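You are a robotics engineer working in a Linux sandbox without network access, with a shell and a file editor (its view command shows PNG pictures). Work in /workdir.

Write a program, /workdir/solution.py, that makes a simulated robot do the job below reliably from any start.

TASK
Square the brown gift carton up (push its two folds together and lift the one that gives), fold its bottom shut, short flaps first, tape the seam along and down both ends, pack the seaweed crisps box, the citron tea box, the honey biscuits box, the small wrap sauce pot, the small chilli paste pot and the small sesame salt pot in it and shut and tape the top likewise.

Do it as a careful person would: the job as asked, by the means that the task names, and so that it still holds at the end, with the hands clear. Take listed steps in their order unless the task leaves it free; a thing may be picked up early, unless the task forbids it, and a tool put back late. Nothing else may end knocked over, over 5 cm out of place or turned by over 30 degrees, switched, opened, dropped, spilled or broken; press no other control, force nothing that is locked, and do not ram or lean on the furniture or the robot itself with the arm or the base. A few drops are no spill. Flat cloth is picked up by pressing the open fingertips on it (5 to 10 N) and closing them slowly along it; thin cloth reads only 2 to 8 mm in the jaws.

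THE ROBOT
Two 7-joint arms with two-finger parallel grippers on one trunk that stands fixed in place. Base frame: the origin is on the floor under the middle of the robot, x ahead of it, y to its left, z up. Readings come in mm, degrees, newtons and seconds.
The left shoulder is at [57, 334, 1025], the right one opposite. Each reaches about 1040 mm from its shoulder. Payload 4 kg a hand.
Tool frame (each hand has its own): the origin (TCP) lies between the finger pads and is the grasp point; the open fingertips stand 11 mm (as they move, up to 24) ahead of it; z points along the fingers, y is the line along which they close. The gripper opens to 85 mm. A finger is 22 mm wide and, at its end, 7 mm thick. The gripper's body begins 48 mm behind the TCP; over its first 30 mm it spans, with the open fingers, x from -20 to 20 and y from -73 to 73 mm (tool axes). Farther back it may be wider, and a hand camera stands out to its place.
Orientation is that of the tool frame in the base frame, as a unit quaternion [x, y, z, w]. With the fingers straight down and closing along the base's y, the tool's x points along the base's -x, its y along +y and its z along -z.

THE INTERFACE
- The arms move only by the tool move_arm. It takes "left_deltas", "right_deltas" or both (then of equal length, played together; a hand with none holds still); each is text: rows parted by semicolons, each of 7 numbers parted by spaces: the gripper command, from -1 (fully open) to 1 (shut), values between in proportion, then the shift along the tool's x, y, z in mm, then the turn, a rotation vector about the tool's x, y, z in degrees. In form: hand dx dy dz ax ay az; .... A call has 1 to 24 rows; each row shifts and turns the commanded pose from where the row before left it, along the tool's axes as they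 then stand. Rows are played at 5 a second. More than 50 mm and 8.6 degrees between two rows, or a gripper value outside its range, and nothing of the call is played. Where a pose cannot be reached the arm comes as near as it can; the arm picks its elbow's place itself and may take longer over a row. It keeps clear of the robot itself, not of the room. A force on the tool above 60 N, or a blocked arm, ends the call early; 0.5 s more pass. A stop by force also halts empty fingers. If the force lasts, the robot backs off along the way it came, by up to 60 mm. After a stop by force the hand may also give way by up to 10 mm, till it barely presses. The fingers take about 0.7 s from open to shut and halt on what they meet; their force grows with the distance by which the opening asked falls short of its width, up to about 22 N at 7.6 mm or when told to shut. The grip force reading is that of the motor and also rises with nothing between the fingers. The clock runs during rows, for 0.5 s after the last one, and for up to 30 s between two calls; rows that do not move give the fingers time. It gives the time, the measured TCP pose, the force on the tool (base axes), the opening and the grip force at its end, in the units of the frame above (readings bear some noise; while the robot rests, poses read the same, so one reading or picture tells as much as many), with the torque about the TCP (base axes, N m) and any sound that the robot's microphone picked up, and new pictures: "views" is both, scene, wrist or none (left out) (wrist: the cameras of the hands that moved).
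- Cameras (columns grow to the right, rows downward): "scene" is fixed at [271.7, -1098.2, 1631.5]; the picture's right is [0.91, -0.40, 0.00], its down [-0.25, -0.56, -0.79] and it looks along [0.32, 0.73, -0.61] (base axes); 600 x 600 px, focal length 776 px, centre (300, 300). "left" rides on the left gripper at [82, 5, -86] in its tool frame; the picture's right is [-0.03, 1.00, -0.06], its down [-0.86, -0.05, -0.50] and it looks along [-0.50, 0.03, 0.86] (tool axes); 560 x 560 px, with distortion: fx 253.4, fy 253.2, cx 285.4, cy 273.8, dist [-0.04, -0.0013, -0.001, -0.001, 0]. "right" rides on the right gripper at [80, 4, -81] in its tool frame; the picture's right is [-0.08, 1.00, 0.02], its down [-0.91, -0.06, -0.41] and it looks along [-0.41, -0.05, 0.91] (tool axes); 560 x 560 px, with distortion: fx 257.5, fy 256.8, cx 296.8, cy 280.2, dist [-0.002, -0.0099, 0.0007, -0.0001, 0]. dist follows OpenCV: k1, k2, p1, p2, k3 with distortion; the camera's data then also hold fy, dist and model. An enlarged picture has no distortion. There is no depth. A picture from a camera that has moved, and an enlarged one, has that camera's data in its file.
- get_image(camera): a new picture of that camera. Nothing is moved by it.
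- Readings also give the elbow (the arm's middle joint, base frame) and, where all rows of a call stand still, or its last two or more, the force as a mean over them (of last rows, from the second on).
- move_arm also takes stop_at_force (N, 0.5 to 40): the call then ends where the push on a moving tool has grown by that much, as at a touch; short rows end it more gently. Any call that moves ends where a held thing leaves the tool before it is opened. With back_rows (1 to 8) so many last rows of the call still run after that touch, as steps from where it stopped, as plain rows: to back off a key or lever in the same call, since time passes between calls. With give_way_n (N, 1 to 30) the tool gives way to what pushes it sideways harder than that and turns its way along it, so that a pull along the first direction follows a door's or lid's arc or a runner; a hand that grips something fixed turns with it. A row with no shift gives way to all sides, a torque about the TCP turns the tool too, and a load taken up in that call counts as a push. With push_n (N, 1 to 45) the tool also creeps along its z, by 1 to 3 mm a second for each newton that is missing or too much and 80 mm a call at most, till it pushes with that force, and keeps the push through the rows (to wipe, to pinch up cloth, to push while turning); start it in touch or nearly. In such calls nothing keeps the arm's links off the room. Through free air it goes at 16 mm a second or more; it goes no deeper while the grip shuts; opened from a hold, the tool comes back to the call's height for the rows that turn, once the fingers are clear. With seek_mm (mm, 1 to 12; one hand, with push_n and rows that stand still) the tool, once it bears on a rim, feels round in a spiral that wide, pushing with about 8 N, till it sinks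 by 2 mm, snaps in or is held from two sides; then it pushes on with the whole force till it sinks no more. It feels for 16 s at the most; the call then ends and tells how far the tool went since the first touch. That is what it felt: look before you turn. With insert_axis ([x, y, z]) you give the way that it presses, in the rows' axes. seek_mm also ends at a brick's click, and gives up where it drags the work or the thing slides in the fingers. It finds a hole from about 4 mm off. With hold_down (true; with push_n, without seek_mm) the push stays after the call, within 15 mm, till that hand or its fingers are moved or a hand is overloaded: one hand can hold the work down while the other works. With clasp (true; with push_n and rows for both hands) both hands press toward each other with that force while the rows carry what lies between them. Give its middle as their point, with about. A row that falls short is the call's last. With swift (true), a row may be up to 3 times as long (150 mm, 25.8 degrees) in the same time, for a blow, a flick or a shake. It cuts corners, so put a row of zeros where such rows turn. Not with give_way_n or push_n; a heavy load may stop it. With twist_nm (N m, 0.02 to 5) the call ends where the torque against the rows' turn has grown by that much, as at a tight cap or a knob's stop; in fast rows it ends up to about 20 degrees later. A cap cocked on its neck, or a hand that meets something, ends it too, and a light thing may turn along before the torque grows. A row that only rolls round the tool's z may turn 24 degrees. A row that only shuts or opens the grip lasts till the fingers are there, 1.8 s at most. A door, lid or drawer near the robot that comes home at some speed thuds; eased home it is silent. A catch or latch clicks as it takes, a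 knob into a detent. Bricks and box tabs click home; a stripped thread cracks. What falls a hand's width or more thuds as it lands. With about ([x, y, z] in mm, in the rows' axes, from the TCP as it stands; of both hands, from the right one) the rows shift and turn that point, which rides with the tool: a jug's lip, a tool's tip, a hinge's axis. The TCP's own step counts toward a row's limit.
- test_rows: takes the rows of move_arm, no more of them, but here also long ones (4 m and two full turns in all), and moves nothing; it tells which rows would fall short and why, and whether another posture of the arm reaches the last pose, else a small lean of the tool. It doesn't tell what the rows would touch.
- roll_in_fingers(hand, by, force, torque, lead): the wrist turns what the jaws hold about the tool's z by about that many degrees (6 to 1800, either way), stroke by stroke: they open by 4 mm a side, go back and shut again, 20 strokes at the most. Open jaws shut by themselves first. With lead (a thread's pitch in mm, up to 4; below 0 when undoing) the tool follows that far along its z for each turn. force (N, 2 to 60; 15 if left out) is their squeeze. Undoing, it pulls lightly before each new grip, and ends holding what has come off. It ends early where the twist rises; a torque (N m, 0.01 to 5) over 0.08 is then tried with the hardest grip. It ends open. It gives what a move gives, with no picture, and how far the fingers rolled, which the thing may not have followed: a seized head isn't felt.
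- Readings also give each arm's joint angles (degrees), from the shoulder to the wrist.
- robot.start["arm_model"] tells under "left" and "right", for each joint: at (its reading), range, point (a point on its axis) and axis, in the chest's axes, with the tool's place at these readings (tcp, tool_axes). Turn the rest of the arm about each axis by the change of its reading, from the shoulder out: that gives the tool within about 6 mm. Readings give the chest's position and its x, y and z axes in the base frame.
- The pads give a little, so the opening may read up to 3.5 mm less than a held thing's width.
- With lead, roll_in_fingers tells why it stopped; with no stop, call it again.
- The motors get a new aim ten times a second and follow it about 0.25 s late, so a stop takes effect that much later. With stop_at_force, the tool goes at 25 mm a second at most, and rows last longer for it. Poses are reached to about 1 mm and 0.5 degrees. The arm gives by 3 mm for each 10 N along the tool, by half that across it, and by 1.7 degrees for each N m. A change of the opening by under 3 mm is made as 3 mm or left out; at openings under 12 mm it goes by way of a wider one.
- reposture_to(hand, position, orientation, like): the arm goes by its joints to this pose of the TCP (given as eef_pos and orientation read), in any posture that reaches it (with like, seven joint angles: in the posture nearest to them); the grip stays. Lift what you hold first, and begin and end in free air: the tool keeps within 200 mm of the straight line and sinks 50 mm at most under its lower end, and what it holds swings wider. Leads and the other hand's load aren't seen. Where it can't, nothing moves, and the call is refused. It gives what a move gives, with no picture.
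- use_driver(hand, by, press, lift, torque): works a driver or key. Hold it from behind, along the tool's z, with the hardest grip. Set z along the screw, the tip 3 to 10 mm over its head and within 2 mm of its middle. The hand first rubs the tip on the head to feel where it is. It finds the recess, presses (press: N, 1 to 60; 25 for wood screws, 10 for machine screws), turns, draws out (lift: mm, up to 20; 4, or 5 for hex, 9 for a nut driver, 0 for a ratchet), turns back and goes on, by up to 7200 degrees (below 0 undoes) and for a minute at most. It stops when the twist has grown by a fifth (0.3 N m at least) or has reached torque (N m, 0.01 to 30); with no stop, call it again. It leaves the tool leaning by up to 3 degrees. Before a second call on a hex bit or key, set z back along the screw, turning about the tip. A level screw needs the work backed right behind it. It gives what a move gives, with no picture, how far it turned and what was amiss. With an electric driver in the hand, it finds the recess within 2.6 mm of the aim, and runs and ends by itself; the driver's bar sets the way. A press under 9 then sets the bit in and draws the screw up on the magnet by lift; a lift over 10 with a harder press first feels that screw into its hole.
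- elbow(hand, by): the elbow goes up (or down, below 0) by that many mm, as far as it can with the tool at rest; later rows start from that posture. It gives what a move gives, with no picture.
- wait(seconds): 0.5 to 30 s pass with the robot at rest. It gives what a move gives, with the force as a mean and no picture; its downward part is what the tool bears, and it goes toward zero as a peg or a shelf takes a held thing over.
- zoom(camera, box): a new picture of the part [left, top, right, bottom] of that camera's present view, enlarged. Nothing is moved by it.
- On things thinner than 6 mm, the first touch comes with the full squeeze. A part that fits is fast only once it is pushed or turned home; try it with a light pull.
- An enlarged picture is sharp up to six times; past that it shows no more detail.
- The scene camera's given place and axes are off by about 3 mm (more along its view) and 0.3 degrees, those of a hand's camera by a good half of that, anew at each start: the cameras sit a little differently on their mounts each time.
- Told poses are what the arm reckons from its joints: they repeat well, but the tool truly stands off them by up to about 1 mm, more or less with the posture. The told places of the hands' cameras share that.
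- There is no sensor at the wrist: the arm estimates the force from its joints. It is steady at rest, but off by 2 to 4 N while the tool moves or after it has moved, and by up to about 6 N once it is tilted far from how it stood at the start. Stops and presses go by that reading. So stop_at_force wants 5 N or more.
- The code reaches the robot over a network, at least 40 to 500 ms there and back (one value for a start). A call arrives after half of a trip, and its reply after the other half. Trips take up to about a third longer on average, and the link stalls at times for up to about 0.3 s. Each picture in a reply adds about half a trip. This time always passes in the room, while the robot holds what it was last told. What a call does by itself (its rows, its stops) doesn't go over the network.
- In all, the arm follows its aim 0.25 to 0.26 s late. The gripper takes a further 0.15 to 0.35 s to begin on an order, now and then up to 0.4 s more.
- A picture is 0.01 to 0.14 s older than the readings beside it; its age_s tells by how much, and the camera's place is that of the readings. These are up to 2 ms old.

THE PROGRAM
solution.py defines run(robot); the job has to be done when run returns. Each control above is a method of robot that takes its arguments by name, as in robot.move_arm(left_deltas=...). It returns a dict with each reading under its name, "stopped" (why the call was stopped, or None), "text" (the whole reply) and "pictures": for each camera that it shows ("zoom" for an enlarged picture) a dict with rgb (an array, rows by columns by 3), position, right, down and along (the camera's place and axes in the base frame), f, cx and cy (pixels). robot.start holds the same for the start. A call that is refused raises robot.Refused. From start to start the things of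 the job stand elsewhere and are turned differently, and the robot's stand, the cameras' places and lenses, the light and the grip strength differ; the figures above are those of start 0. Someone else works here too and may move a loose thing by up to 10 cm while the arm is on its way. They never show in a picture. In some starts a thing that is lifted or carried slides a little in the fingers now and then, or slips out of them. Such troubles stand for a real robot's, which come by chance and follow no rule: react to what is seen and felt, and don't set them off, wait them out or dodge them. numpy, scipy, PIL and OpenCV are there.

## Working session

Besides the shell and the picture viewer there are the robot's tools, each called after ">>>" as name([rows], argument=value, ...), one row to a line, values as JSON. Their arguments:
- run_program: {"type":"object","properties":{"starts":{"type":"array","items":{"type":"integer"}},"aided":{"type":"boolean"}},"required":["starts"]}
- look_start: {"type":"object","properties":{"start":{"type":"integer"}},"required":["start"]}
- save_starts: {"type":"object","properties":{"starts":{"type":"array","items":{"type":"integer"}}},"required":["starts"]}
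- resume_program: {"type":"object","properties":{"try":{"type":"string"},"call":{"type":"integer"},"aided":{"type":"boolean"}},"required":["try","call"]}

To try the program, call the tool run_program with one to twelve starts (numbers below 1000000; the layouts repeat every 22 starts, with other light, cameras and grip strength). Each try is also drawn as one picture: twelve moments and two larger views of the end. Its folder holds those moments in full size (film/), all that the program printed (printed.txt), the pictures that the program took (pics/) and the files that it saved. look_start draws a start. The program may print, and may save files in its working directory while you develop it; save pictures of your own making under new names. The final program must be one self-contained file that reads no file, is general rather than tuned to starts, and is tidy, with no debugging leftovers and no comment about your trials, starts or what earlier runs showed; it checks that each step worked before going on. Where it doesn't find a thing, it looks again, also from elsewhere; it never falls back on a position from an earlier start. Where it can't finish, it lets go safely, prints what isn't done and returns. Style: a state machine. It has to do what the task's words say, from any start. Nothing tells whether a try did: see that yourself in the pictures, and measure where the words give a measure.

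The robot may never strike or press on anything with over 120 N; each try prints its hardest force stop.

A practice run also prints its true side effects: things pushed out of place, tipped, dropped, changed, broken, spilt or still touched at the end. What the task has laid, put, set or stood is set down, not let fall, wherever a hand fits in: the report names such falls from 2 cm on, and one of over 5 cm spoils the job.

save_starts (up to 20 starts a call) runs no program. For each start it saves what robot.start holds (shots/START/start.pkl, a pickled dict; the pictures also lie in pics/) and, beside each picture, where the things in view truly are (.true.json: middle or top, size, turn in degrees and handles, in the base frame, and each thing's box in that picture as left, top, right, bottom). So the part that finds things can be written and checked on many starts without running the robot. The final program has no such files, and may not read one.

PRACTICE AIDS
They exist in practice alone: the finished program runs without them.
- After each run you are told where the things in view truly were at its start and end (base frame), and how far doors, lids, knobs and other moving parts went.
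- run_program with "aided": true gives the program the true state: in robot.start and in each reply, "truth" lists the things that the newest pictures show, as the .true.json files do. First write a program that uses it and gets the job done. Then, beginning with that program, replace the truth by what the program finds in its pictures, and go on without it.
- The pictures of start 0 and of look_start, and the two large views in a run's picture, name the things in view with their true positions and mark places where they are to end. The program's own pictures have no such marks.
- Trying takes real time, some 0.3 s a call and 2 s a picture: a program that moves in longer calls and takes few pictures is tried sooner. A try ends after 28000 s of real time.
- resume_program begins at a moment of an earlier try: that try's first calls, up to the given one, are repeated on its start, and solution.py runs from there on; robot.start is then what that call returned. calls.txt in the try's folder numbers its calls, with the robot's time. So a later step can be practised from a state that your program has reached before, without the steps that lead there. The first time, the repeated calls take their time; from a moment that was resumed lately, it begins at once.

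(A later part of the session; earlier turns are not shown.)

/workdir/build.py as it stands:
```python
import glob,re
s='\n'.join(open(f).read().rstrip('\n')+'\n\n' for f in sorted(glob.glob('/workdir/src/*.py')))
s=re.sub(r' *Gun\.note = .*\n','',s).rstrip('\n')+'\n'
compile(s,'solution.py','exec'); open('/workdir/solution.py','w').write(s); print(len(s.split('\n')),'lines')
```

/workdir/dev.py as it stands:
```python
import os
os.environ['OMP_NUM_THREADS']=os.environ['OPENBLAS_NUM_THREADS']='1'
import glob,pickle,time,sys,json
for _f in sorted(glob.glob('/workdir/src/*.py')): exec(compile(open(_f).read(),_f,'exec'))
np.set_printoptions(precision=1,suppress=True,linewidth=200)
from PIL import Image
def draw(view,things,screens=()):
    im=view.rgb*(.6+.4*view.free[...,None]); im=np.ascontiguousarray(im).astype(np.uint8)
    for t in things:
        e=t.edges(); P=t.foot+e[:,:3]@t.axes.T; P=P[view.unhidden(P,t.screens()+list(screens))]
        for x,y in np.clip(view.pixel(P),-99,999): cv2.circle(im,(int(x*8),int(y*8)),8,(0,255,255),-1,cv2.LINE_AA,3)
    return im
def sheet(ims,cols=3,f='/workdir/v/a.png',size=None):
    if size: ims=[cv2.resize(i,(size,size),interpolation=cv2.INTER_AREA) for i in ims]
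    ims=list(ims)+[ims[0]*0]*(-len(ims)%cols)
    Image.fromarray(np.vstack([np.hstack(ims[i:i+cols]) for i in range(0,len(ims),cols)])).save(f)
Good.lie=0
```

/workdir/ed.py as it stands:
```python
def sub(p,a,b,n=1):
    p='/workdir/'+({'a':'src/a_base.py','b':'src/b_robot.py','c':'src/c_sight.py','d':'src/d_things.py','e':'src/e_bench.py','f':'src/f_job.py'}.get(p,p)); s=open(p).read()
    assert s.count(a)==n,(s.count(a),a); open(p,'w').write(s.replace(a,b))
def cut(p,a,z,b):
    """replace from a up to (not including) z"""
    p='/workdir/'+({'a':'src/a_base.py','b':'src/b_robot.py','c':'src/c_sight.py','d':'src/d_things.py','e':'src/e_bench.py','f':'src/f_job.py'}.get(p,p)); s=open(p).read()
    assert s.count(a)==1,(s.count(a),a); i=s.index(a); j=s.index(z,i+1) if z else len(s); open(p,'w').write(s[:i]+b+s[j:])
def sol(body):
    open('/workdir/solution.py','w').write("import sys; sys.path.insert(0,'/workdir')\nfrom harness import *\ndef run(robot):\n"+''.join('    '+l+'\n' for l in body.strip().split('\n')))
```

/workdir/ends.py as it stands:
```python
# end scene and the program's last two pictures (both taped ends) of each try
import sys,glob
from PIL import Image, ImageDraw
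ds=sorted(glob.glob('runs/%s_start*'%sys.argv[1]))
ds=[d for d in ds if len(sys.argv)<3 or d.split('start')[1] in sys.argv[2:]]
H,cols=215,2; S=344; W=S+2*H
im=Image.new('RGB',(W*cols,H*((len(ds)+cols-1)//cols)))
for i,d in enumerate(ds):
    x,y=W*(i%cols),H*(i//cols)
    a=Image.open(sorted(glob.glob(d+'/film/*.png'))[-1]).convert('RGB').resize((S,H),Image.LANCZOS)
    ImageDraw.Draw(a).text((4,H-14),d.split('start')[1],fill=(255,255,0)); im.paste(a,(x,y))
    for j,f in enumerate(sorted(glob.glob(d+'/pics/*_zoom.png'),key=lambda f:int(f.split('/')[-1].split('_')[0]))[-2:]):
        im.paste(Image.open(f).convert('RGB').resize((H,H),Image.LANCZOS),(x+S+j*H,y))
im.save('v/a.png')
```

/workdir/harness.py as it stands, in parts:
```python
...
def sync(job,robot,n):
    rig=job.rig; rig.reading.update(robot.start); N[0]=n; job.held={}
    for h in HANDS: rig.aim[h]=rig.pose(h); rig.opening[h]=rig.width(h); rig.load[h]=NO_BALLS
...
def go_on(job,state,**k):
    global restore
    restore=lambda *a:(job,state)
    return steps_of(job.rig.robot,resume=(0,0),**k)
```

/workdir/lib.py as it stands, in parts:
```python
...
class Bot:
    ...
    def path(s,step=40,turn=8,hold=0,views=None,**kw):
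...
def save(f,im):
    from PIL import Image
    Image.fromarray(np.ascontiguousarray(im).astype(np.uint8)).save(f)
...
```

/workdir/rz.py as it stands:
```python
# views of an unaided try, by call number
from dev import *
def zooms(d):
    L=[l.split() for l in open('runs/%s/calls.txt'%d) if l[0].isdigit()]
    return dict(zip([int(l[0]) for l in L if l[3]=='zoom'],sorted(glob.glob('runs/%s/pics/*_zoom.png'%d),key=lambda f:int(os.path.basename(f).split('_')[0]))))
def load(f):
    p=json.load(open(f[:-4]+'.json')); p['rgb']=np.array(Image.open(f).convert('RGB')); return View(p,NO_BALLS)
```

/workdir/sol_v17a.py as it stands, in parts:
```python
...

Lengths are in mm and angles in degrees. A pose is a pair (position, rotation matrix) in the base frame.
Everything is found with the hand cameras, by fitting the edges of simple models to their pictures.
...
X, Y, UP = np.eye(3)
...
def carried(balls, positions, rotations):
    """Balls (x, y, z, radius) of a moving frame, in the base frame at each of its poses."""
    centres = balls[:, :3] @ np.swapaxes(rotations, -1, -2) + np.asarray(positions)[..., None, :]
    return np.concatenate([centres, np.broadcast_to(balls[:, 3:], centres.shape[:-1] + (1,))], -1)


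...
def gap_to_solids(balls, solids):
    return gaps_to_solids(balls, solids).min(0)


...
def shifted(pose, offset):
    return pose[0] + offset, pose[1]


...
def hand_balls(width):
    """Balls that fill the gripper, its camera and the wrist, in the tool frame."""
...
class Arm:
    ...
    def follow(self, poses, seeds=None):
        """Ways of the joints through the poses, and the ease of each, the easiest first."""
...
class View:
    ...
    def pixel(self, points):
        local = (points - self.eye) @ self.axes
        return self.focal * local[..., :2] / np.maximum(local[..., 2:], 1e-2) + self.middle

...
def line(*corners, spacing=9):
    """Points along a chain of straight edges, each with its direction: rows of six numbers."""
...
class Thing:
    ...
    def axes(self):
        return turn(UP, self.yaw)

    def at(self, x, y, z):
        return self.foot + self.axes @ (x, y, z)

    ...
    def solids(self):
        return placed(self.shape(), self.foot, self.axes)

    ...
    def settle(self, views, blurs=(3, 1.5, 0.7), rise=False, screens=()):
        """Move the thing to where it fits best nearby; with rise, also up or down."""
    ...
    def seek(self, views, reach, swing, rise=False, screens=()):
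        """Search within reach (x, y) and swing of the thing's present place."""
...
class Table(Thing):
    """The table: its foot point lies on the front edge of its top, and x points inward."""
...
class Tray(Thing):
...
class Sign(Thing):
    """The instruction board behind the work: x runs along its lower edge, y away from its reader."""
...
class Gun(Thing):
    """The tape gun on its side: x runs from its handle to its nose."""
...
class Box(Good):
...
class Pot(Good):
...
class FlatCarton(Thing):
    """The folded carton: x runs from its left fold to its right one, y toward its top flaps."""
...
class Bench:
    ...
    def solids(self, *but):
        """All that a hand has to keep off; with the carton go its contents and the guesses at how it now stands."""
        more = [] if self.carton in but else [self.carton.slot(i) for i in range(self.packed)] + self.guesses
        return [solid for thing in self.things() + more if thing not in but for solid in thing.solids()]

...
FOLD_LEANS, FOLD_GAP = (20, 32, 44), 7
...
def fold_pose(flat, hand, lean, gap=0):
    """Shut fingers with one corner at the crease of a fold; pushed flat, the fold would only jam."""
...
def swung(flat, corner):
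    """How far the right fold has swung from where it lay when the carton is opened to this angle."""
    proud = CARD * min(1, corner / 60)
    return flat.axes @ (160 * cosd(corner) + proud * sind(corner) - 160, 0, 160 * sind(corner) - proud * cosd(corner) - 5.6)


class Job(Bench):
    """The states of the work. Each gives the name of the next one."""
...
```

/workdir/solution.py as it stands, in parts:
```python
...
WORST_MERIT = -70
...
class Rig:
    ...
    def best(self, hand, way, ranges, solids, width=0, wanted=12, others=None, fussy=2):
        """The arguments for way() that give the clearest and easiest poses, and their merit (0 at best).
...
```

```bash
cd /workdir && python3 ends.py 123 && ./py -c "
from PIL import Image
i=Image.open('/workdir/v/a.png'); i.resize((i.width*3//4,i.height*3//4),Image.LANCZOS).save('/workdir/v/a.png')"; sed -n 80,182p src/f_job.py | cut -c1-170
```

```text
    # ---- squaring up

    def make_room(self):
        """Slide the flat carton to where both hands can get at its folds."""
        rig, flat = self.rig, self.carton
        places = places_round(flat, 80, 10, flat.yaw + steps(-30, 30, 5))
        change = places - np.append(flat.foot, flat.yaw)
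        solids, rim = self.solids(flat, self.table), outline(FlatCarton.shape(flat)[0], 25)[::2, :4] * (1, 1, 0, 0) + (0, 0, 12, 0)
        merit = -norm(change * (0.04, 0.04, 0, 0.1)) - 6 * 2 ** self.slides * change.any(1)
        merit -= 0.5 * np.maximum(np.abs(places[:, 3] + 88) - 14, 0)
        merit += np.minimum(self.inward(at_places([(-185, 0, 0, 0), (15, -48, 0, 0), (185, 0, 0, 0)], places)).min(1) - 85, 0)
        for share in (0.5, 1):
            merit += 3 * np.minimum(gap_to_solids(at_places(rim, places - (1 - share) * change), solids) - 8, 0)
        for hand in HANDS:
            merits = []
            for lean in FOLD_LEANS:
                pose = fold_pose(FlatCarton((0, 0, 0), 0), hand, lean, FOLD_GAP)
                gap = gap_to_solids(at_places(carried(hand_balls(0), *pose), places), solids)
                merits.append(2 * np.minimum(gap - 9, 0) - 0.4 * self.strain(hand, [backed(pose, 310)[0]], places))
            merit += np.max(merits, 0)
        change = change[merit.argmax()]
        if merit.max() < -25 and not self.gun_home:
            return 'draw_gun_aside'
        if not change.any():
            return 'open_up'

        def slid(share):
            return moved(flat, flat.foot + share * change[:3], flat.yaw + share * change[3])

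        def way(hand, tilt, swing):
            axes = leaning(self.homeward(hand, flat.foot, SIDE[hand] * swing), tilt)
            poses = [touching(slid(share).at(140 * SIDE[hand], 0, 16), axes, -UP) for share in (0, 0.5, 1)]
            return [shifted(poses[0], 110 * UP), *poses, shifted(poses[-1], 60 * UP)]

        choices, others = {}, None
        for hand in HANDS[::-1]:
            choices[hand] = self.plan(hand, way, ((hand,), (20, 35, 45), (30, 0, 60)), solids, others=others)
            self.reach(hand, way(*choices[hand]), 0, alone=hand == 'right')
            others = rig.balls(hand)
        self.confirm(flat, *HANDS)
        paths = {hand: way(*choices[hand]) for hand in HANDS}
        self.guesses = [slid(1)] + [slid(1).opened(corner) for corner in (6, 16) if isinstance(flat, SlackCarton)]
        self.slides += 1
        rig.move({hand: paths[hand][1:2] for hand in HANDS})
        for hand in HANDS:
            rig.bear(hand, -UP, 4)
            paths[hand] = [shifted(pose, rig.aim[hand][0] - paths[hand][1][0]) for pose in paths[hand]]
        rig.move({hand: paths[hand][2:-1] for hand in HANDS}, step=6, rest=2)
        rig.move({hand: paths[hand][-1:] for hand in HANDS}, step=10)
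        return 'inspect'

    def draw_gun_aside(self):
        """Slide the tape gun a little away from the carton; it goes back to its place after the taping."""
        rig, carton, grip = self.rig, self.carton, Gun.grip(25)
        self.grasp_gun(grip)
        home = self.gun
        aside = moved(home, home.foot + 35 * carton.axes[:, 0], home.yaw + np.clip(carton.yaw + 90 - home.yaw, -20, 20))
        rig.go('right', aside.way_down(grip, self.cant, short=True)[1], step=4, twist=2)
        self.gun, self.gun_home = moved(aside, aside.at(-6, 0, 0), aside.yaw), home
        self.let_gun_go()
        return 'inspect'

    def drift(self):
        """How far the carton is best moved along while it opens, to have room and reach for squaring it."""
        flat, drifts = self.carton, steps(-90, 50, 10)
        places = np.array([(*flat.at(drift, 0, 0), flat.yaw) for drift in drifts])
        overhang = [(-185 - out, y, 0.87 * out, CARD) for out in (15, 30, 45, 60) for y in steps(-126, 126, 30)]
        fingers = carried(hand_balls(0), *fold_pose(FlatCarton((0, 0, 0), 0), 'left', FOLD_LEANS[1], FOLD_GAP))
        halo = at_places(np.vstack([overhang, fingers, (205, -15, 70, 30), (-275, -50, 35, 5)]), places)
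        merit = 2 * np.minimum(gap_to_solids(halo, self.solids(flat, self.table)) - 20, 0) - 0.01 * np.abs(drifts)
        merit += np.minimum(self.inward(at_places([(15, -116, 0, 0)], places))[:, 0] - 18, 0)
        return drifts[np.argmax(merit - 0.2 * self.strain('left', [(-70, -375, 190)], places))] * flat.axes[:, 0]

    def open_up(self):
        """Push the two folds together, and lift the right one as it gives."""
        rig, flat, drift = self.rig, self.carton, self.drift()

        def way(hand, lean):
            poses = [shifted(fold_pose(flat, hand, lean, FOLD_GAP), height * UP) for height in (90, 14)]
            for corner in (2, 4, 6, 8, 11, 14, 18, 22, *range(27, 73, 5)):
                squeeze = np.interp(corner, (2, 8, 22, 40), (21, 21, 9, 4))
                offset = np.interp(corner, (22, 72), (0, 1)) * drift + (hand == 'right') * swung(flat, corner)
                poses.append(shifted(fold_pose(flat, hand, lean, -squeeze), offset))
            return poses

        leans, solids = {}, self.solids(flat, self.table)
        for hand in HANDS[::-1]:
            leans[hand] = self.plan(hand, way, ((hand,), FOLD_LEANS), solids, wanted=8)[1]
            self.reach(hand, way(hand, leans[hand]), 0, alone=hand == 'right')
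        self.confirm(flat, *HANDS, rise=True)
        paths, errors = {hand: way(hand, leans[hand]) for hand in HANDS}, {}
        rig.move({hand: paths[hand][1:2] for hand in HANDS}, step=15)
        for hand, (slope, height) in FOLD_CONTACT.items():
            sunk = paths[hand][1][0][2] - rig.touch(hand, -35 * UP)[0][2]
            errors[hand] = 14 + height - 22 * sind(slope) - sunk
            paths[hand] = [shifted(pose, errors[hand] * UP) for pose in paths[hand]]
            rig.go(hand, shifted(paths[hand][1], -13.5 * UP))
        if abs(errors['left'] - errors['right']) > 4.5:
            raise Trouble('a hand came down on something else than the table')
        error = flat.foot[2] + np.mean(list(errors.values())) - self.table.foot[2]
        flat.foot[2] = self.table.foot[2]
        for thing in filter(None, [*self.things(), self.gun_home]):
            thing.foot = thing.foot + error * UP
```

View /workdir/v/a.png

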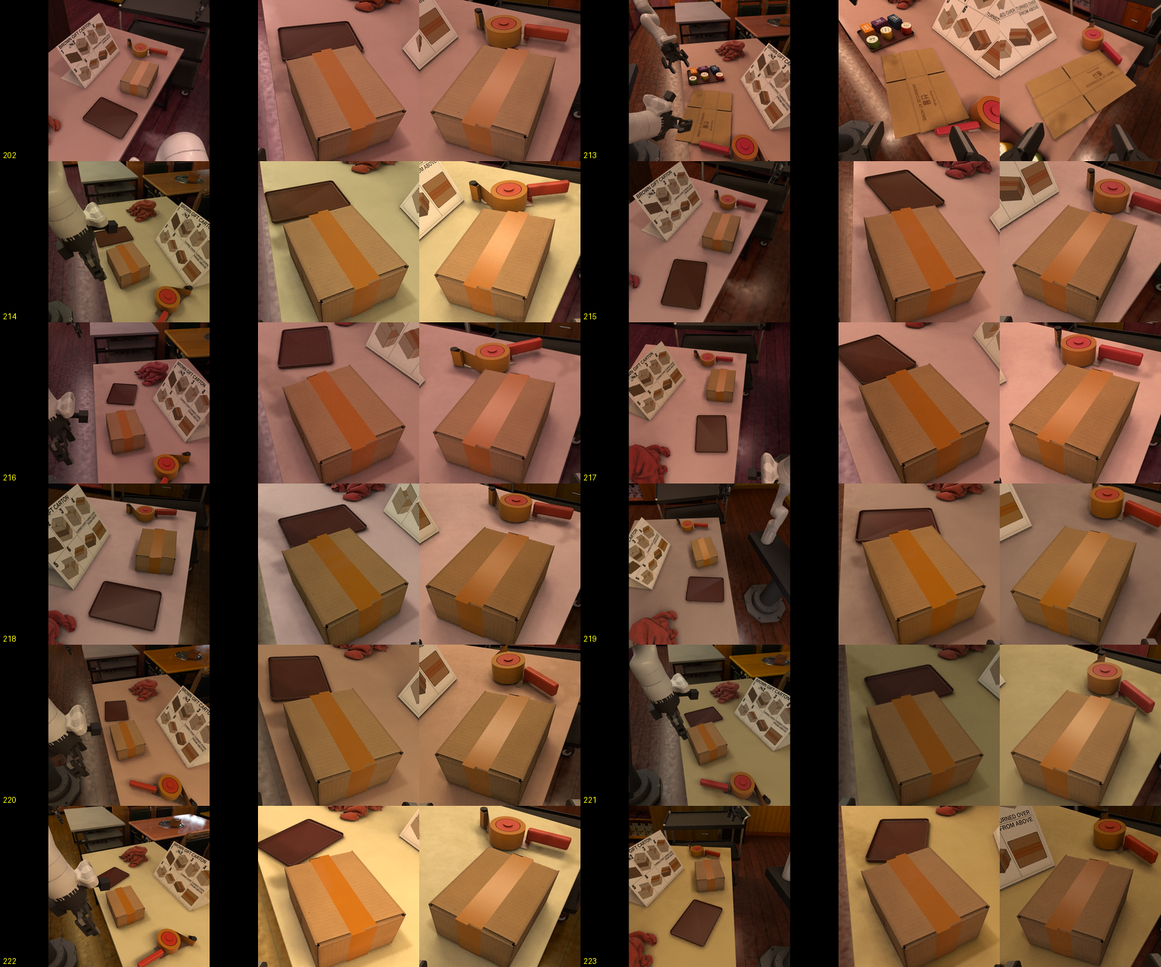

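```bash
cd /workdir && cmp solution.py sol_v17a.py; awk '{printf "%s%s ", $1, substr($4,1,1)}' runs/123_start213/calls.txt; echo; grep -n "FOLD_LEANS =\|FOLD_GAP\b.*=\|WORST_MERIT =" src/*.py | head; grep -n "^def fold_pose" -A10 src/f_job.py; grep -n "def plan" -A8 src/e_bench.py; grep -n "def strain" -A6 src/e_bench.py; sed -n 284,290p src/b_robot.py; cat > t1.py <<'E'
from rz import *
Z=zooms('123_start213'); K=sorted(Z); views=[load(Z[k]) for k in K[:4]]
class R: start=pickle.load(open('shots/15/start.pkl','rb'))
self=Job(R)
flat=FlatCarton((650,-280,740),-95); flat.seek(views,(150,320),45,rise=True); _,y,z=flat.foot; print(flat.foot,flat.yaw)
self.table,self.sign=Table((490,y,z),0),Sign((880,y,z),-90); self.tray,self.gun=Tray((680,y+380,z),0),Gun((700,y-280,z),0)
for thing,reach,swing in((self.table,(110,0),20),(self.sign,(130,220),45),(self.tray,170,90),(self.gun,170,70)): thing.seek(views,reach,swing); print(thing.NAME,thing.foot,thing.yaw,thing.score)
self.table.ends=[(thing.foot-self.table.foot)@self.table.axes[:,1]+more for thing,more in((self.gun,-170),(self.tray,400))]
self.carton=flat; first=deepcopy(flat)
self.goods=[Box((763,211,739),-83),Box((608,213,739),91),Box((682,228,739),9),Pot((592,116,739),0),Pot((779,122,739),0),Pot((676,145,739),0)]
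for a in range(5,len(K)-1,2):
    flat.seek([load(Z[k]) for k in K[a:a+2]],110,30); print(K[a],flat.foot,flat.yaw,flat.score)
self.rig.robot=None; pickle.dump((self,first),open('j213.pkl','wb'))
E
./py t1.py
```

```text
1r 2z 3r 4z 5r 6r 7z 8r 9z 10r 11z 12m 13r 14m 15r 16z 17z 18m 19m 20m 21m 22m 23m 24m 25m 26m 27r 28r 29z 30m 31r 32z 33r 34z 35r 36z 37r 38z 39r 40z 41r 42z 43r 44z 45r 46z 47r 48z 49r 50z 51r 52z 
src/b_robot.py:5:WORST_MERIT = -70
src/f_job.py:4:FOLD_LEANS, FOLD_GAP = (20, 32, 44), 7
14:def fold_pose(flat, hand, lean, gap=0):
15-    """Shut fingers with one corner at the crease of a fold; pushed flat, the fold would only jam."""
16-    out, away = SIDE[hand] * flat.axes[:, 0], flat.axes[:, 1]
17-    slope, height = FOLD_CONTACT[hand]
18-    axes = frame((-UP * cosd(slope) - out * sind(slope)) * cosd(lean) + away * sind(lean), out * cosd(slope) - UP * sind(slope))
19-    corner = axes @ (-11, -7 * np.sign(axes[2, 1]), fingertip(0))
20-    return flat.at(SIDE[hand] * (185 + gap), 0, height) - corner, axes
21-
22-
23-def swung(flat, corner):
24-    """How far the right fold has swung from where it lay when the carton is opened to this angle."""
50:    def plan(self, hand, way, ranges, solids, **options):
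51-        choice, merit = self.rig.best(hand, way, ranges, solids, **options)
52-        if merit < WORST_MERIT:
53-            raise Trouble('the %s hand has no room or reach for its work' % hand)
54-        return choice
55-
56-    def reach(self, hand, poses, width=None, alone=True, others=None, then=None):
57-        """Bring the hand to the first of the poses; alone, the other hand makes way for it."""
58-        rig, other = self.rig, OTHER[hand]
41:    def strain(self, hand, wrists, places):
42-        """How far the worst of these places of the wrist lies outside an easy reach."""
43-        wrists = at_places(np.column_stack([wrists, np.zeros(len(wrists))]), places)[..., :3]
44-        distance = norm(wrists - self.rig.arm[hand].shoulder)
45-        return np.abs(distance - np.clip(distance, 330, 680)).max(1)
46-
47-    def homeward(self, hand, point, swing=0):
                merit += min(max(ease) - 18, 0)
                if max(ease) > 1 and merit > winner[1]:
                    winner = choice, merit
        return winner

    def approach(self, hand, poses, solids, others=None, then=None):
        """Bring the hand to the first pose; where the robot picks another posture than asked, the way is planned anew."""
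[ 643.  -135.5  736. ] -101.46389785266258
table [ 511.1 -140.2  736. ] -11.745116374157211 0.3086837967874877
instruction board [ 920.5 -130.6  736. ] -90.85264098253401 0.5229710801043295
tray [683.  173.1 736. ] 89.40074880235099 0.49812303308010353
tape gun [ 707.2 -401.4  736. ] -32.460992226092074 0.44090217033791385
16 [ 643.7 -135.   736. ] -101.38383434195596 0.48066357819882255
29 [ 635.1 -174.8  736. ] -111.06809971964654 0.518577504143488
34 [ 635.2 -175.   736. ] -111.10349793022262 0.5209029854215677
38 [ 635.  -175.1  736. ] -111.15520345638515 0.5236862322343253
42 [ 635.5 -175.3  736. ] -111.05938934597268 0.524068267865221
46 [ 635.1 -175.   736. ] -111.16224368241713 0.5215110555845937
50 [ 635.6 -174.9  736. ] -111.06642957200465 0.521739550929452
```

```bash
cd /workdir && cat > t1.py <<'E'
from rz import *
Z=zooms('123_start213'); K=sorted(Z); views=[load(Z[k]) for k in K[:4]]
self,first=pickle.load(open('j213.pkl','rb'))
sheet([draw(v,[self.table,first]) for v in views],4,size=400)
E
./py t1.py; sed -n 1,21p src/d_things.py; grep -n "def inward" -A5 src/e_bench.py
```

```text
# ---------------------------------------------------------------- the things

CARD, FLAP = 3.5, 81
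SHORT_FLAPS, LONG_FLAPS = ('left', 'right'), ('near', 'far')


class Table(Thing):
    """The table: its foot point lies on the front edge of its top, and x points inward."""
    NAME, BLUR = 'table', 4
    ends = ()

    def shape(self):
        """Beyond either end of the work, other furniture may rise above the top."""
        return [block((400, 0, -40), (800, 2400, 80))] + [block((200, y + 400 * np.sign(y), 0), (1600, 800, 440)) for y in self.ends]

    def screens(self):
        return []

    def edges(self):
        return line((0, -400, 0), (0, 550, 0), spacing=6)

37:    def inward(self, points):
38-        """How far the points lie inside the table's front edge."""
39-        return (points[..., :3] - self.table.foot) @ self.table.axes[:, 0]
40-
41-    def strain(self, hand, wrists, places):
42-        """How far the worst of these places of the wrist lies outside an easy reach."""
```

View /workdir/v/a.png

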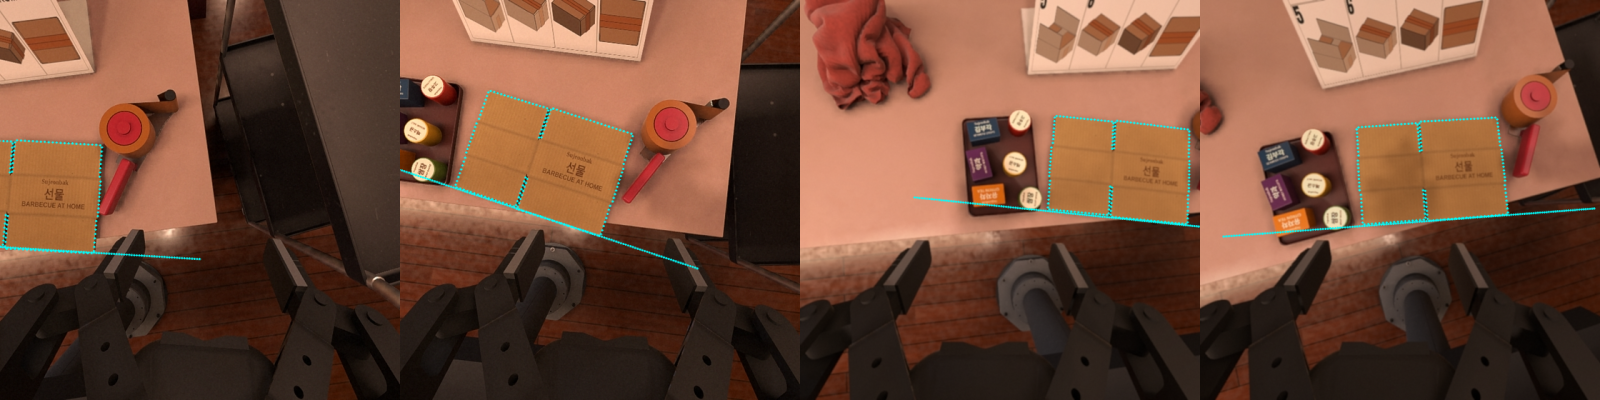

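```bash
cd /workdir && cat > tb.py <<'E'
from rz import *
from multiprocessing import Pool
runs={}
for d in sorted(glob.glob('runs/*_start*')):
    if os.path.exists(d+'/calls.txt') and len(glob.glob(d+'/pics/*_zoom.png'))>=10 and int(d[5:8])>60:
        F=sorted(glob.glob(d+'/pics/*_zoom.json'))[:4]
        if all(abs(json.load(open(f))['position'][2]-1150)<6 for f in F): runs[int(d.split('start')[1])]=F
class TB(Table):
    def edges(s): return np.vstack([line((0,-400,0),(0,-200,0),spacing=6),line((0,200,0),(0,550,0),spacing=6)])
def one(lay):
    out=[]; flat=None
    for n,F in runs.items():
        if n%22!=lay: continue
        V=[load(f[:-5]+'.png') for f in F]
        if flat is None: flat=FlatCarton((650,-280,740),-95); flat.seek(V,(150,320),45,rise=True)
        flat.settle(V,rise=True); _,y,z=flat.foot; R=[]
        for m in 'ABC':
            t=(TB if m=='B' else Table)((490,y,z),0)
            if m=='C':
                for v in V:
                    P=v.pixel(np.array([flat.at(195*a,137*b,6) for a,b in((-1,-1),(1,-1),(1,1),(-1,1))])).astype(np.int32)
                    v.maps={0:cv2.fillConvexPoly(v.maps[0],P,(0,0))}; cv2.fillConvexPoly(v.free,P,0)
            t.seek(V,(110,0),20); R.append((t.foot[0]+(t.foot[1]-y)*np.tan(np.radians(t.yaw)),t.yaw,t.score))
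        out.append((n,R))
    return lay,out
with Pool(2) as p: A=p.map(one,range(22),1)
pickle.dump(A,open('tb.pkl','wb')); print(len(runs))
for i,m in enumerate('ABC'):
    bad=[];S=[]
    for lay,out in A:
        med=np.median([r for n,R in out for r in R],0)
        for n,R in out:
            if abs(R[i][0]-med[0])>8 or abs(R[i][1]-med[1])>1.5: bad.append((n,(np.array(R[i])-med*(1,1,0)).round(2).tolist()))
            else: S.append(R[i][2])
    print(m,bad,np.sort(S)[:8].round(2).tolist())
E
time ./py tb.py
```

```text
121
A [(213, [-3.33, -11.1, 0.31])] [0.27, 0.35, 0.36, 0.37, 0.37, 0.39, 0.39, 0.4]
B [] [0.31, 0.33, 0.41, 0.42, 0.42, 0.43, 0.43, 0.44]
C [] [0.29, 0.31, 0.36, 0.37, 0.39, 0.4, 0.41, 0.42]
real	1m31.931s
user	2m45.369s
sys	0m6.557s
```

```bash
cd /workdir && python3 - <<'E'
from ed import *
sub('d',"""        return line((0, -400, 0), (0, 550, 0), spacing=6)
""",'''        """Without the stretch in front of the flat carton, whose own edge could pass for it."""
        return np.vstack([line((0, -400, 0), (0, -200, 0), spacing=6), line((0, 200, 0), (0, 550, 0), spacing=6)])
''')
E
cat > t1.py <<'E'
from rz import *
self,first=pickle.load(open('j213.pkl','rb')); flat=self.carton
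def tryit(tag):
    drift=self.drift()
    def way(hand, lean):
        poses = [shifted(fold_pose(flat, hand, lean, FOLD_GAP), height * UP) for height in (90, 14)]
        for corner in (2, 4, 6, 8, 11, 14, 18, 22, *range(27, 73, 5)):
            squeeze = np.interp(corner, (2, 8, 22, 40), (21, 21, 9, 4))
            offset = np.interp(corner, (22, 72), (0, 1)) * drift + (hand == 'right') * swung(flat, corner)
            poses.append(shifted(fold_pose(flat, hand, lean, -squeeze), offset))
        return poses
    S=self.solids(flat,self.table)
    for l in FOLD_LEANS:
        P=way('right',l); print(tag,l,drift,'gap %.0f'%min(gap_to_solids(carried(hand_balls(0),*p),S) for p in P),'stretch %.0f'%max(map(self.rig.arm['right'].stretch,P)),'ease',np.array(self.rig.arm['right'].follow(P)[1])[:2])
tryit('as was')
self.table.yaw=-0.6; self.table.foot[0]+=3; tryit('true table')
E
./py t1.py
```

```text
as was 20 [-10.8 -28.    0. ] gap -17 stretch -303 ease [26. 26.]
as was 32 [-10.8 -28.    0. ] gap -16 stretch -364 ease [14.5 14.5]
as was 44 [-10.8 -28.    0. ] gap -14 stretch -417 ease [5.1 5.1]
true table 20 [-10.8 -28.    0. ] gap -17 stretch -303 ease [26. 26.]
true table 32 [-10.8 -28.    0. ] gap -16 stretch -364 ease [14.5 14.5]
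true table 44 [-10.8 -28.    0. ] gap -14 stretch -417 ease [5.1 5.1]
```

```bash
cd /workdir && python3 - <<'E'
from ed import *
sub('f',"""        leans, solids = {}, self.solids(flat, self.table)
""","""        leans, solids = {}, self.solids(flat, self.table)
        if not self.gun_home and rig.best('right', way, (('right',), FOLD_LEANS), solids, wanted=8)[1] < WORST_MERIT:
            return 'draw_gun_aside'
""")
E
python3 build.py && cp solution.py sol_v17b.py && python3 - <<'E'
import sys; sys.path.insert(0,'/workdir')
from ed import *
sol("""
job,_=pickle.load(open('/workdir/j213.pkl','rb')); job.rig.robot=robot; job.slides=1; sync(job,robot,32)
go_on(job,'inspect',until='roll_over')
""")
E
```

```text
2209 lines
```

>>> resume_program(try="123_start213", call=32, aided=true)

```text
start 213: the program ran to its end; ended at 292 s after 94 calls; force stops 0; side effects: none; picture: runs/124_start213/film.png
truly, at the start (base frame, mm): brown gift carton middle [662.0, -56.0, 737.0], turned -101.0 degrees; seaweed crisps box middle [763.0, 211.0, 757.0], turned -83.0 degrees; brown gift carton inside top [623.0, -48.0, 819.0], turned -101.0 degrees; citron tea box middle [608.0, 213.0, 757.0], turned 91.0 degrees; honey biscuits box middle [682.0, 228.0, 757.0], turned 9.0 degrees; small wrap sauce pot middle [592.0, 116.0, 757.0], turned -13.0 degrees; small chilli paste pot middle [779.0, 122.0, 757.0], turned 145.0 degrees; small sesame salt pot middle [676.0, 145.0, 757.0], turned 70.0 degrees; brown gift carton front bottom flap middle [577.0, -39.0, 737.0], turned to 0.0 degrees (shut 90.0, open 0.0); brown gift carton left bottom flap middle [586.0, -15.0, 744.0], turned to 0.0 degrees (shut 90.0, open 0.0); brown gift carton back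 bottom flap middle [546.0, -196.0, 746.0], turned to 0.0 degrees (shut 90.0, open 0.0); brown gift carton right bottom flap middle [544.0, -221.0, 740.0], turned to -0.0 degrees (shut 90.0, open 0.0); brown gift carton left wall middle [667.0, -32.0, 744.0], turned to 2.0 degrees (shut 90.0, open 0.0); brown gift carton back wall middle [630.0, -213.0, 746.0], turned to 178.0 degrees (shut 90.0, open 0.0); brown gift carton right wall middle [625.0, -238.0, 740.0], turned to 2.0 degrees (shut 90.0, open 0.0); brown gift carton left top flap middle [747.0, -48.0, 744.0], turned to 0.0 degrees (shut 90.0, open 0.0)
truly, at the end (base frame, mm): brown gift carton middle [660.0, -86.0, 737.0], turned -98.0 degrees; seaweed crisps box middle [763.0, 211.0, 757.0], turned -83.0 degrees; brown gift carton inside top [621.0, -80.0, 819.0], turned -98.0 degrees; citron tea box middle [608.0, 213.0, 757.0], turned 91.0 degrees; honey biscuits box middle [682.0, 228.0, 757.0], turned 9.0 degrees; small wrap sauce pot middle [592.0, 116.0, 757.0], turned -13.0 degrees; small chilli paste pot middle [779.0, 122.0, 757.0], turned 145.0 degrees; small sesame salt pot middle [676.0, 145.0, 757.0], turned 70.0 degrees; brown gift carton back bottom flap middle [574.0, -79.0, 901.0], turned to 0.0 degrees (shut 90.0, open 0.0); brown gift carton left bottom flap middle [593.0, 29.0, 819.0], turned to -0.0 degrees (shut 90.0, open 0.0); brown gift carton right bottom flap middle [564.0, -183.0, 819.0], turned to 0.2 degrees (shut 90.0, open 0.0); brown gift carton back wall middle [660.0, -91.0, 901.0], turned to 91.9 degrees (shut 90.0, open 0.0); brown gift carton right wall middle [645.0, -194.0, 819.0], turned to 88.1 degrees (shut 90.0, open 0.0); brown gift carton left wall middle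 [675.0, 18.0, 819.0], turned to 88.1 degrees (shut 90.0, open 0.0); brown gift carton right top flap middle [727.0, -205.0, 819.0], turned to 0.4 degrees (shut 90.0, open 0.0); brown gift carton back top flap middle [745.0, -103.0, 901.0], turned to -0.8 degrees (shut 90.0, open 0.0)
truly, parts that move: brown gift carton front bottom flap turns from 90 (shut) to 0 (open) degrees: 0 at the start, 0 to 0.4 on the way, -0 at the end; brown gift carton left bottom flap turns from 90 (shut) to 0 (open) degrees: 0 at the start, 0 to 0 on the way, -0 at the end; brown gift carton back bottom flap turns from 90 (shut) to 0 (open) degrees: 0 at the start, 0 to 0 on the way, 0 at the end; brown gift carton right bottom flap turns from 90 (shut) to 0 (open) degrees: -0 at the start, -0 to 0.3 on the way, 0.2 at the end; brown gift carton left wall turns from 90 (shut) to 0 (open) degrees: 2 at the start, 2 to 88.3 on the way, 88.1 at the end; brown gift carton back wall turns from 90 (shut) to 0 (open) degrees: 178 at the start, 45 to 178 on the way, 91.9 at the end; brown gift carton right wall turns from 90 (shut) to 0 (open) degrees: 2 at the start, 2 to 135 on the way, 88.1 at the end; brown gift carton left top flap turns from 90 (shut) to 0 (open) degrees: 0 at the start, 0 to 0 on the way, 0 at the end
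```

```bash
cd /workdir && cp sol_v17b.py solution.py; cut -c1-150 $(ls -d runs/*_start213 | tail -1)/log.txt | grep -v STRAY | tail -24
```

```text
32 INSPECT t=70 real=62
   36 locate flat carton [634.7 -174.8 736.] -111.3 s=0.52 err [-2.6 -1.1 1.]
36 MAKE_ROOM t=72 real=65
36 OPEN_UP t=72 real=68
36 DRAW_GUN_ASIDE t=72 real=68
   40 confirm tape gun [708. -408.2 736.] -26.1 s=0.49 err [0. -1.2 1.] -0
47 INSPECT t=98 real=93
   52 locate flat carton [627.2 -175.5 736.] -113.3 s=0.52 err [-1.6 -0.9 1.]
52 MAKE_ROOM t=105 real=99
   58 confirm flat carton [626.6 -174.7 736.] -113.2 s=0.49 err [-2.2 -0.1 1.]
67 INSPECT t=133 real=131
   73 locate flat carton [646.3 -156.1 736.] -99.5 s=0.51 err [-1.2 -1. 1.]
73 MAKE_ROOM t=144 real=142
73 OPEN_UP t=144 real=144
   80 confirm flat carton [647.1 -154. 737.2] -98.8 s=0.31 err [-0.4 1.1 2.2]
93 INSPECT t=201 real=217
   100 locate carton [643.8 -164.2 733.9] -100.1 s=0.43 l=2 r=2 n=-4 c=25 err [-3.2 -1.7 0.2] lw=23.8 rw=23.8
100 SQUARE_UP t=219 real=237
   107 confirm carton [650.3 -164.2 733.9] -100.3 s=0.32 l=2 r=2 n=-4 c=25 err [3.3 -1.7 0.2] rw=23.8
118 INSPECT t=273 real=293
   126 locate carton [658. -88. 733.9] -98.6 s=0.36 l=8 n=-5 c=86 err [-2. -0. -1.8] lw=88.1 rw=88.1
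126 ROLL_OVER t=292 real=317
```

```bash
cd /workdir && python3 build.py && cmp solution.py sol_v17b.py && echo same && rm -rf src_bak17 && cp -r src src_bak17; python3 -m pyflakes solution.py 2>&1 | head; grep -n -i "open(\|pickle\|truth\|start [0-9]\|TODO\|debug" solution.py | head
```

```text
2209 lines
same
python3.13: No module named pyflakes
```

>>> run_program(starts=[213,224,225,226,227,228,229,230,231,232,233,234])

```text
start 213: the program ran to its end; ended at 1767 s after 688 calls; force stops 0; side effects: none; picture: runs/125_start213/film.png
truly, at the start (base frame, mm): brown gift carton middle [662.0, -56.0, 737.0], turned -101.0 degrees; seaweed crisps box middle [763.0, 211.0, 757.0], turned -83.0 degrees; brown gift carton inside top [623.0, -48.0, 819.0], turned -101.0 degrees; citron tea box middle [608.0, 213.0, 757.0], turned 91.0 degrees; honey biscuits box middle [682.0, 228.0, 757.0], turned 9.0 degrees; small wrap sauce pot middle [592.0, 116.0, 757.0], turned -13.0 degrees; small chilli paste pot middle [779.0, 122.0, 757.0], turned 145.0 degrees; small sesame salt pot middle [676.0, 145.0, 757.0], turned 70.0 degrees; brown gift carton front bottom flap middle [577.0, -39.0, 737.0], turned to 0.0 degrees (shut 90.0, open 0.0); brown gift carton left bottom flap middle [586.0, -15.0, 744.0], turned to 0.0 degrees (shut 90.0, open 0.0); brown gift carton back bottom flap middle [546.0, -196.0, 746.0], turned to 0.0 degrees (shut 90.0, open 0.0); brown gift carton right bottom flap middle [544.0, -221.0, 740.0], turned to -0.0 degrees (shut 90.0, open 0.0); brown gift carton left wall middle [667.0, -32.0, 744.0], turned to 2.0 degrees (shut 90.0, open 0.0); brown gift carton back wall middle [630.0, -213.0, 746.0],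 turned to 178.0 degrees (shut 90.0, open 0.0); brown gift carton right wall middle [625.0, -238.0, 740.0], turned to 2.0 degrees (shut 90.0, open 0.0); brown gift carton left top flap middle [747.0, -48.0, 744.0], turned to 0.0 degrees (shut 90.0, open 0.0)
truly, at the end (base frame, mm): brown gift carton middle [737.0, -121.0, 783.0], turned -82.0 degrees; seaweed crisps box middle [657.0, -131.0, 793.0], turned -172.0 degrees; brown gift carton inside top [656.0, -132.0, 743.0], turned -82.0 degrees; citron tea box middle [648.0, -71.0, 796.0], turned -173.0 degrees; honey biscuits box middle [665.0, -193.0, 796.0], turned 8.0 degrees; small wrap sauce pot middle [656.0, -135.0, 757.0], turned 162.0 degrees; small chilli paste pot middle [647.0, -75.0, 760.0], turned -99.0 degrees; small sesame salt pot middle [664.0, -189.0, 760.0], turned -16.0 degrees
truly, parts that move: brown gift carton front bottom flap turns from 90 (shut) to 0 (open) degrees: 0 at the start, 0 to 90.3 on the way, 90 at the end; brown gift carton left bottom flap turns from 90 (shut) to 0 (open) degrees: 0 at the start, 0 to 91.9 on the way, 89.7 at the end; brown gift carton back bottom flap turns from 90 (shut) to 0 (open) degrees: 0 at the start, 0 to 90.3 on the way, 90 at the end; brown gift carton right bottom flap turns from 90 (shut) to 0 (open) degrees: -0 at the start, -0 to 92.2 on the way, 89.7 at the end; brown gift carton left wall turns from 90 (shut) to 0 (open) degrees: 2 at the start, 2 to 91.8 on the way, 87.9 at the end; brown gift carton back wall turns from 90 (shut) to 0 (open) degrees: 178 at the start, 45 to 178 on the way, 92.1 at the end; brown gift carton right wall turns from 90 (shut) to 0 (open) degrees: 2 at the start, 2 to 135 on the way, 87.9 at the end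; brown gift carton left top flap turns from 90 (shut) to 0 (open) degrees: 0 at the start, 0 to 92.2 on the way, 90 at the end
Trouble in tape: the tape gun has turned too far in the fingers
Trouble in stow_gun: the right hand has lost what it held
The carton is packed, shut and taped.

start 224: the program ran to its end; ended at 1511 s after 596 calls; force stops 0; side effects: none; picture: runs/125_start224/film.png
truly, at the start (base frame, mm): brown gift carton middle [707.0, -177.0, 739.0], turned -115.0 degrees; seaweed crisps box middle [648.0, 124.0, 759.0], turned 72.0 degrees; brown gift carton inside top [671.0, -160.0, 821.0], turned -115.0 degrees; citron tea box middle [826.0, 124.0, 759.0], turned 170.0 degrees; honey biscuits box middle [735.0, 111.0, 759.0], turned 77.0 degrees; small wrap sauce pot middle [718.0, 37.0, 759.0], turned -138.0 degrees; small chilli paste pot middle [793.0, 10.0, 759.0], turned 89.0 degrees; small sesame salt pot middle [651.0, 42.0, 759.0], turned 96.0 degrees; brown gift carton back bottom flap middle [561.0, -285.0, 749.0], turned to 0.0 degrees (shut 90.0, open 0.0); brown gift carton right bottom flap middle [554.0, -310.0, 742.0], turned to -0.0 degrees (shut 90.0, open 0.0); brown gift carton front bottom flap middle [628.0, -140.0, 739.0], turned to 0.0 degrees (shut 90.0, open 0.0); brown gift carton left bottom flap middle [643.0, -119.0, 746.0], turned to 0.0 degrees (shut 90.0, open 0.0); brown gift carton back wall middle [639.0, -322.0, 749.0], turned to 178.0 degrees (shut 90.0, open 0.0); brown gift carton right wall middle [628.0, -345.0, 742.0], turned to 2.0 degrees (shut 90.0, open 0.0); brown gift carton left wall middle [717.0, -154.0, 746.0], turned to 2.0 degrees (shut 90.0, open 0.0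); goods tray middle [731.0, 76.0, 743.0], turned -100.0 degrees
truly, at the end (base frame, mm): brown gift carton middle [751.0, -221.0, 785.0], turned -92.0 degrees; seaweed crisps box middle [672.0, -159.0, 798.0], turned 177.0 degrees; brown gift carton inside top [669.0, -218.0, 745.0], turned -92.0 degrees; citron tea box middle [668.0, -279.0, 798.0], turned 178.0 degrees; honey biscuits box middle [668.0, -221.0, 796.0], turned 179.0 degrees; small wrap sauce pot middle [672.0, -160.0, 762.0], turned -97.0 degrees; small chilli paste pot middle [671.0, -221.0, 760.0], turned 55.0 degrees; small sesame salt pot middle [668.0, -283.0, 762.0], turned -60.0 degrees; brown gift carton right top flap middle [665.0, -287.0, 826.0], turned to 90.0 degrees (shut 90.0, open 0.0); brown gift carton right wall middle [665.0, -327.0, 785.0], turned to 88.0 degrees (shut 90.0, open 0.0); red tape gun middle [713.0, -519.0, 766.0], turned 2.0 degrees; brown gift carton back top flap middle [628.0, -222.0, 830.0], turned to 90.3 degrees (shut 90.0, open 0.0)
truly, parts that move: brown gift carton back bottom flap turns from 90 (shut) to 0 (open) degrees: 0 at the start, 0 to 90.3 on the way, 90 at the end; brown gift carton right bottom flap turns from 90 (shut) to 0 (open) degrees: -0 at the start, -0 to 91.2 on the way, 89.7 at the end; brown gift carton front bottom flap turns from 90 (shut) to 0 (open) degrees: 0 at the start, 0 to 90.3 on the way, 90 at the end; brown gift carton left bottom flap turns from 90 (shut) to 0 (open) degrees: 0 at the start, 0 to 91.6 on the way, 89.7 at the end; brown gift carton back wall turns from 90 (shut) to 0 (open) degrees: 178 at the start, 45 to 178 on the way, 92 at the end; brown gift carton right wall turns from 90 (shut) to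 0 (open) degrees: 2 at the start, 2 to 135 on the way, 88 at the end; brown gift carton left wall turns from 90 (shut) to 0 (open) degrees: 2 at the start, 2 to 90.8 on the way, 88 at the end; brown gift carton right top flap turns from 90 (shut) to 0 (open) degrees: -0 at the start, -0 to 91.9 on the way, 90 at the end
Trouble in pack: the box has not come up with the hand
The carton is packed, shut and taped.

start 225: the program ran to its end; ended at 1286 s after 563 calls; force stops 0; side effects: none; picture: runs/125_start225/film.png
truly, at the start (base frame, mm): brown gift carton middle [667.0, -29.0, 733.0], turned -75.0 degrees; seaweed crisps box middle [733.0, 252.0, 753.0], turned -114.0 degrees; brown gift carton inside top [629.0, -39.0, 814.0], turned -75.0 degrees; citron tea box middle [689.0, 304.0, 753.0], turned -125.0 degrees; honey biscuits box middle [629.0, 355.0, 753.0], turned -125.0 degrees; small wrap sauce pot middle [563.0, 309.0, 753.0], turned 130.0 degrees; small chilli paste pot middle [667.0, 198.0, 753.0], turned 165.0 degrees; small sesame salt pot middle [613.0, 255.0, 753.0], turned 48.0 degrees; brown gift carton left bottom flap middle [581.0, -26.0, 739.0], turned to 0.0 degrees (shut 90.0, open 0.0); brown gift carton front bottom flap middle [584.0, -51.0, 733.0], turned to 0.0 degrees (shut 90.0, open 0.0); brown gift carton left wall middle [661.0, -5.0, 739.0], turned to 2.0 degrees (shut 90.0, open 0.0); brown gift carton back bottom flap middle [625.0, -206.0, 742.0], turned to 0.0 degrees (shut 90.0, open 0.0); brown gift carton right bottom flap middle [635.0, -229.0, 736.0], turned to -0.0 degrees (shut 90.0, open 0.0); brown gift carton back wall middle [708.0, -184.0, 742.0], turned to 178.0 degrees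 (shut 90.0, open 0.0); brown gift carton left top flap middle [741.0, 16.0, 739.0], turned to 0.0 degrees (shut 90.0, open 0.0); brown gift carton right wall middle [714.0, -208.0, 736.0], turned to 2.0 degrees (shut 90.0, open 0.0)
truly, at the end (base frame, mm): brown gift carton middle [752.0, -154.0, 778.0], turned -87.0 degrees; seaweed crisps box middle [670.0, -163.0, 790.0], turned -176.0 degrees; citron tea box middle [666.0, -101.0, 792.0], turned -177.0 degrees; honey biscuits box middle [674.0, -221.0, 792.0], turned -177.0 degrees; small wrap sauce pot middle [674.0, -222.0, 756.0], turned 25.0 degrees; small chilli paste pot middle [670.0, -160.0, 754.0], turned 31.0 degrees; small sesame salt pot middle [666.0, -99.0, 756.0], turned 133.0 degrees
truly, parts that move: brown gift carton left bottom flap turns from 90 (shut) to 0 (open) degrees: 0 at the start, 0 to 91.4 on the way, 89.7 at the end; brown gift carton front bottom flap turns from 90 (shut) to 0 (open) degrees: 0 at the start, -0.2 to 90.3 on the way, 90 at the end; brown gift carton left wall turns from 90 (shut) to 0 (open) degrees: 2 at the start, 2 to 90.8 on the way, 88 at the end; brown gift carton back bottom flap turns from 90 (shut) to 0 (open) degrees: 0 at the start, 0 to 90.3 on the way, 90 at the end; brown gift carton right bottom flap turns from 90 (shut) to 0 (open) degrees: -0 at the start, -0 to 91 on the way, 89.7 at the end; brown gift carton back wall turns from 90 (shut) to 0 (open) degrees: 178 at the start, 45 to 178 on the way, 92 at the end; brown gift carton left top flap turns from 90 (shut) to 0 (open) degrees: 0 at the start, 0 to 92.6 on the way, 90 at the end; brown gift carton right wall turns from 90 (shut) to 0 (open) degrees: 2 at the start, 2 to 135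 on the way, 88 at the end
The carton is packed, shut and taped.

start 226: the program ran to its end; ended at 1129 s after 498 calls; force stops 0; side effects: none; picture: runs/125_start226/film.png
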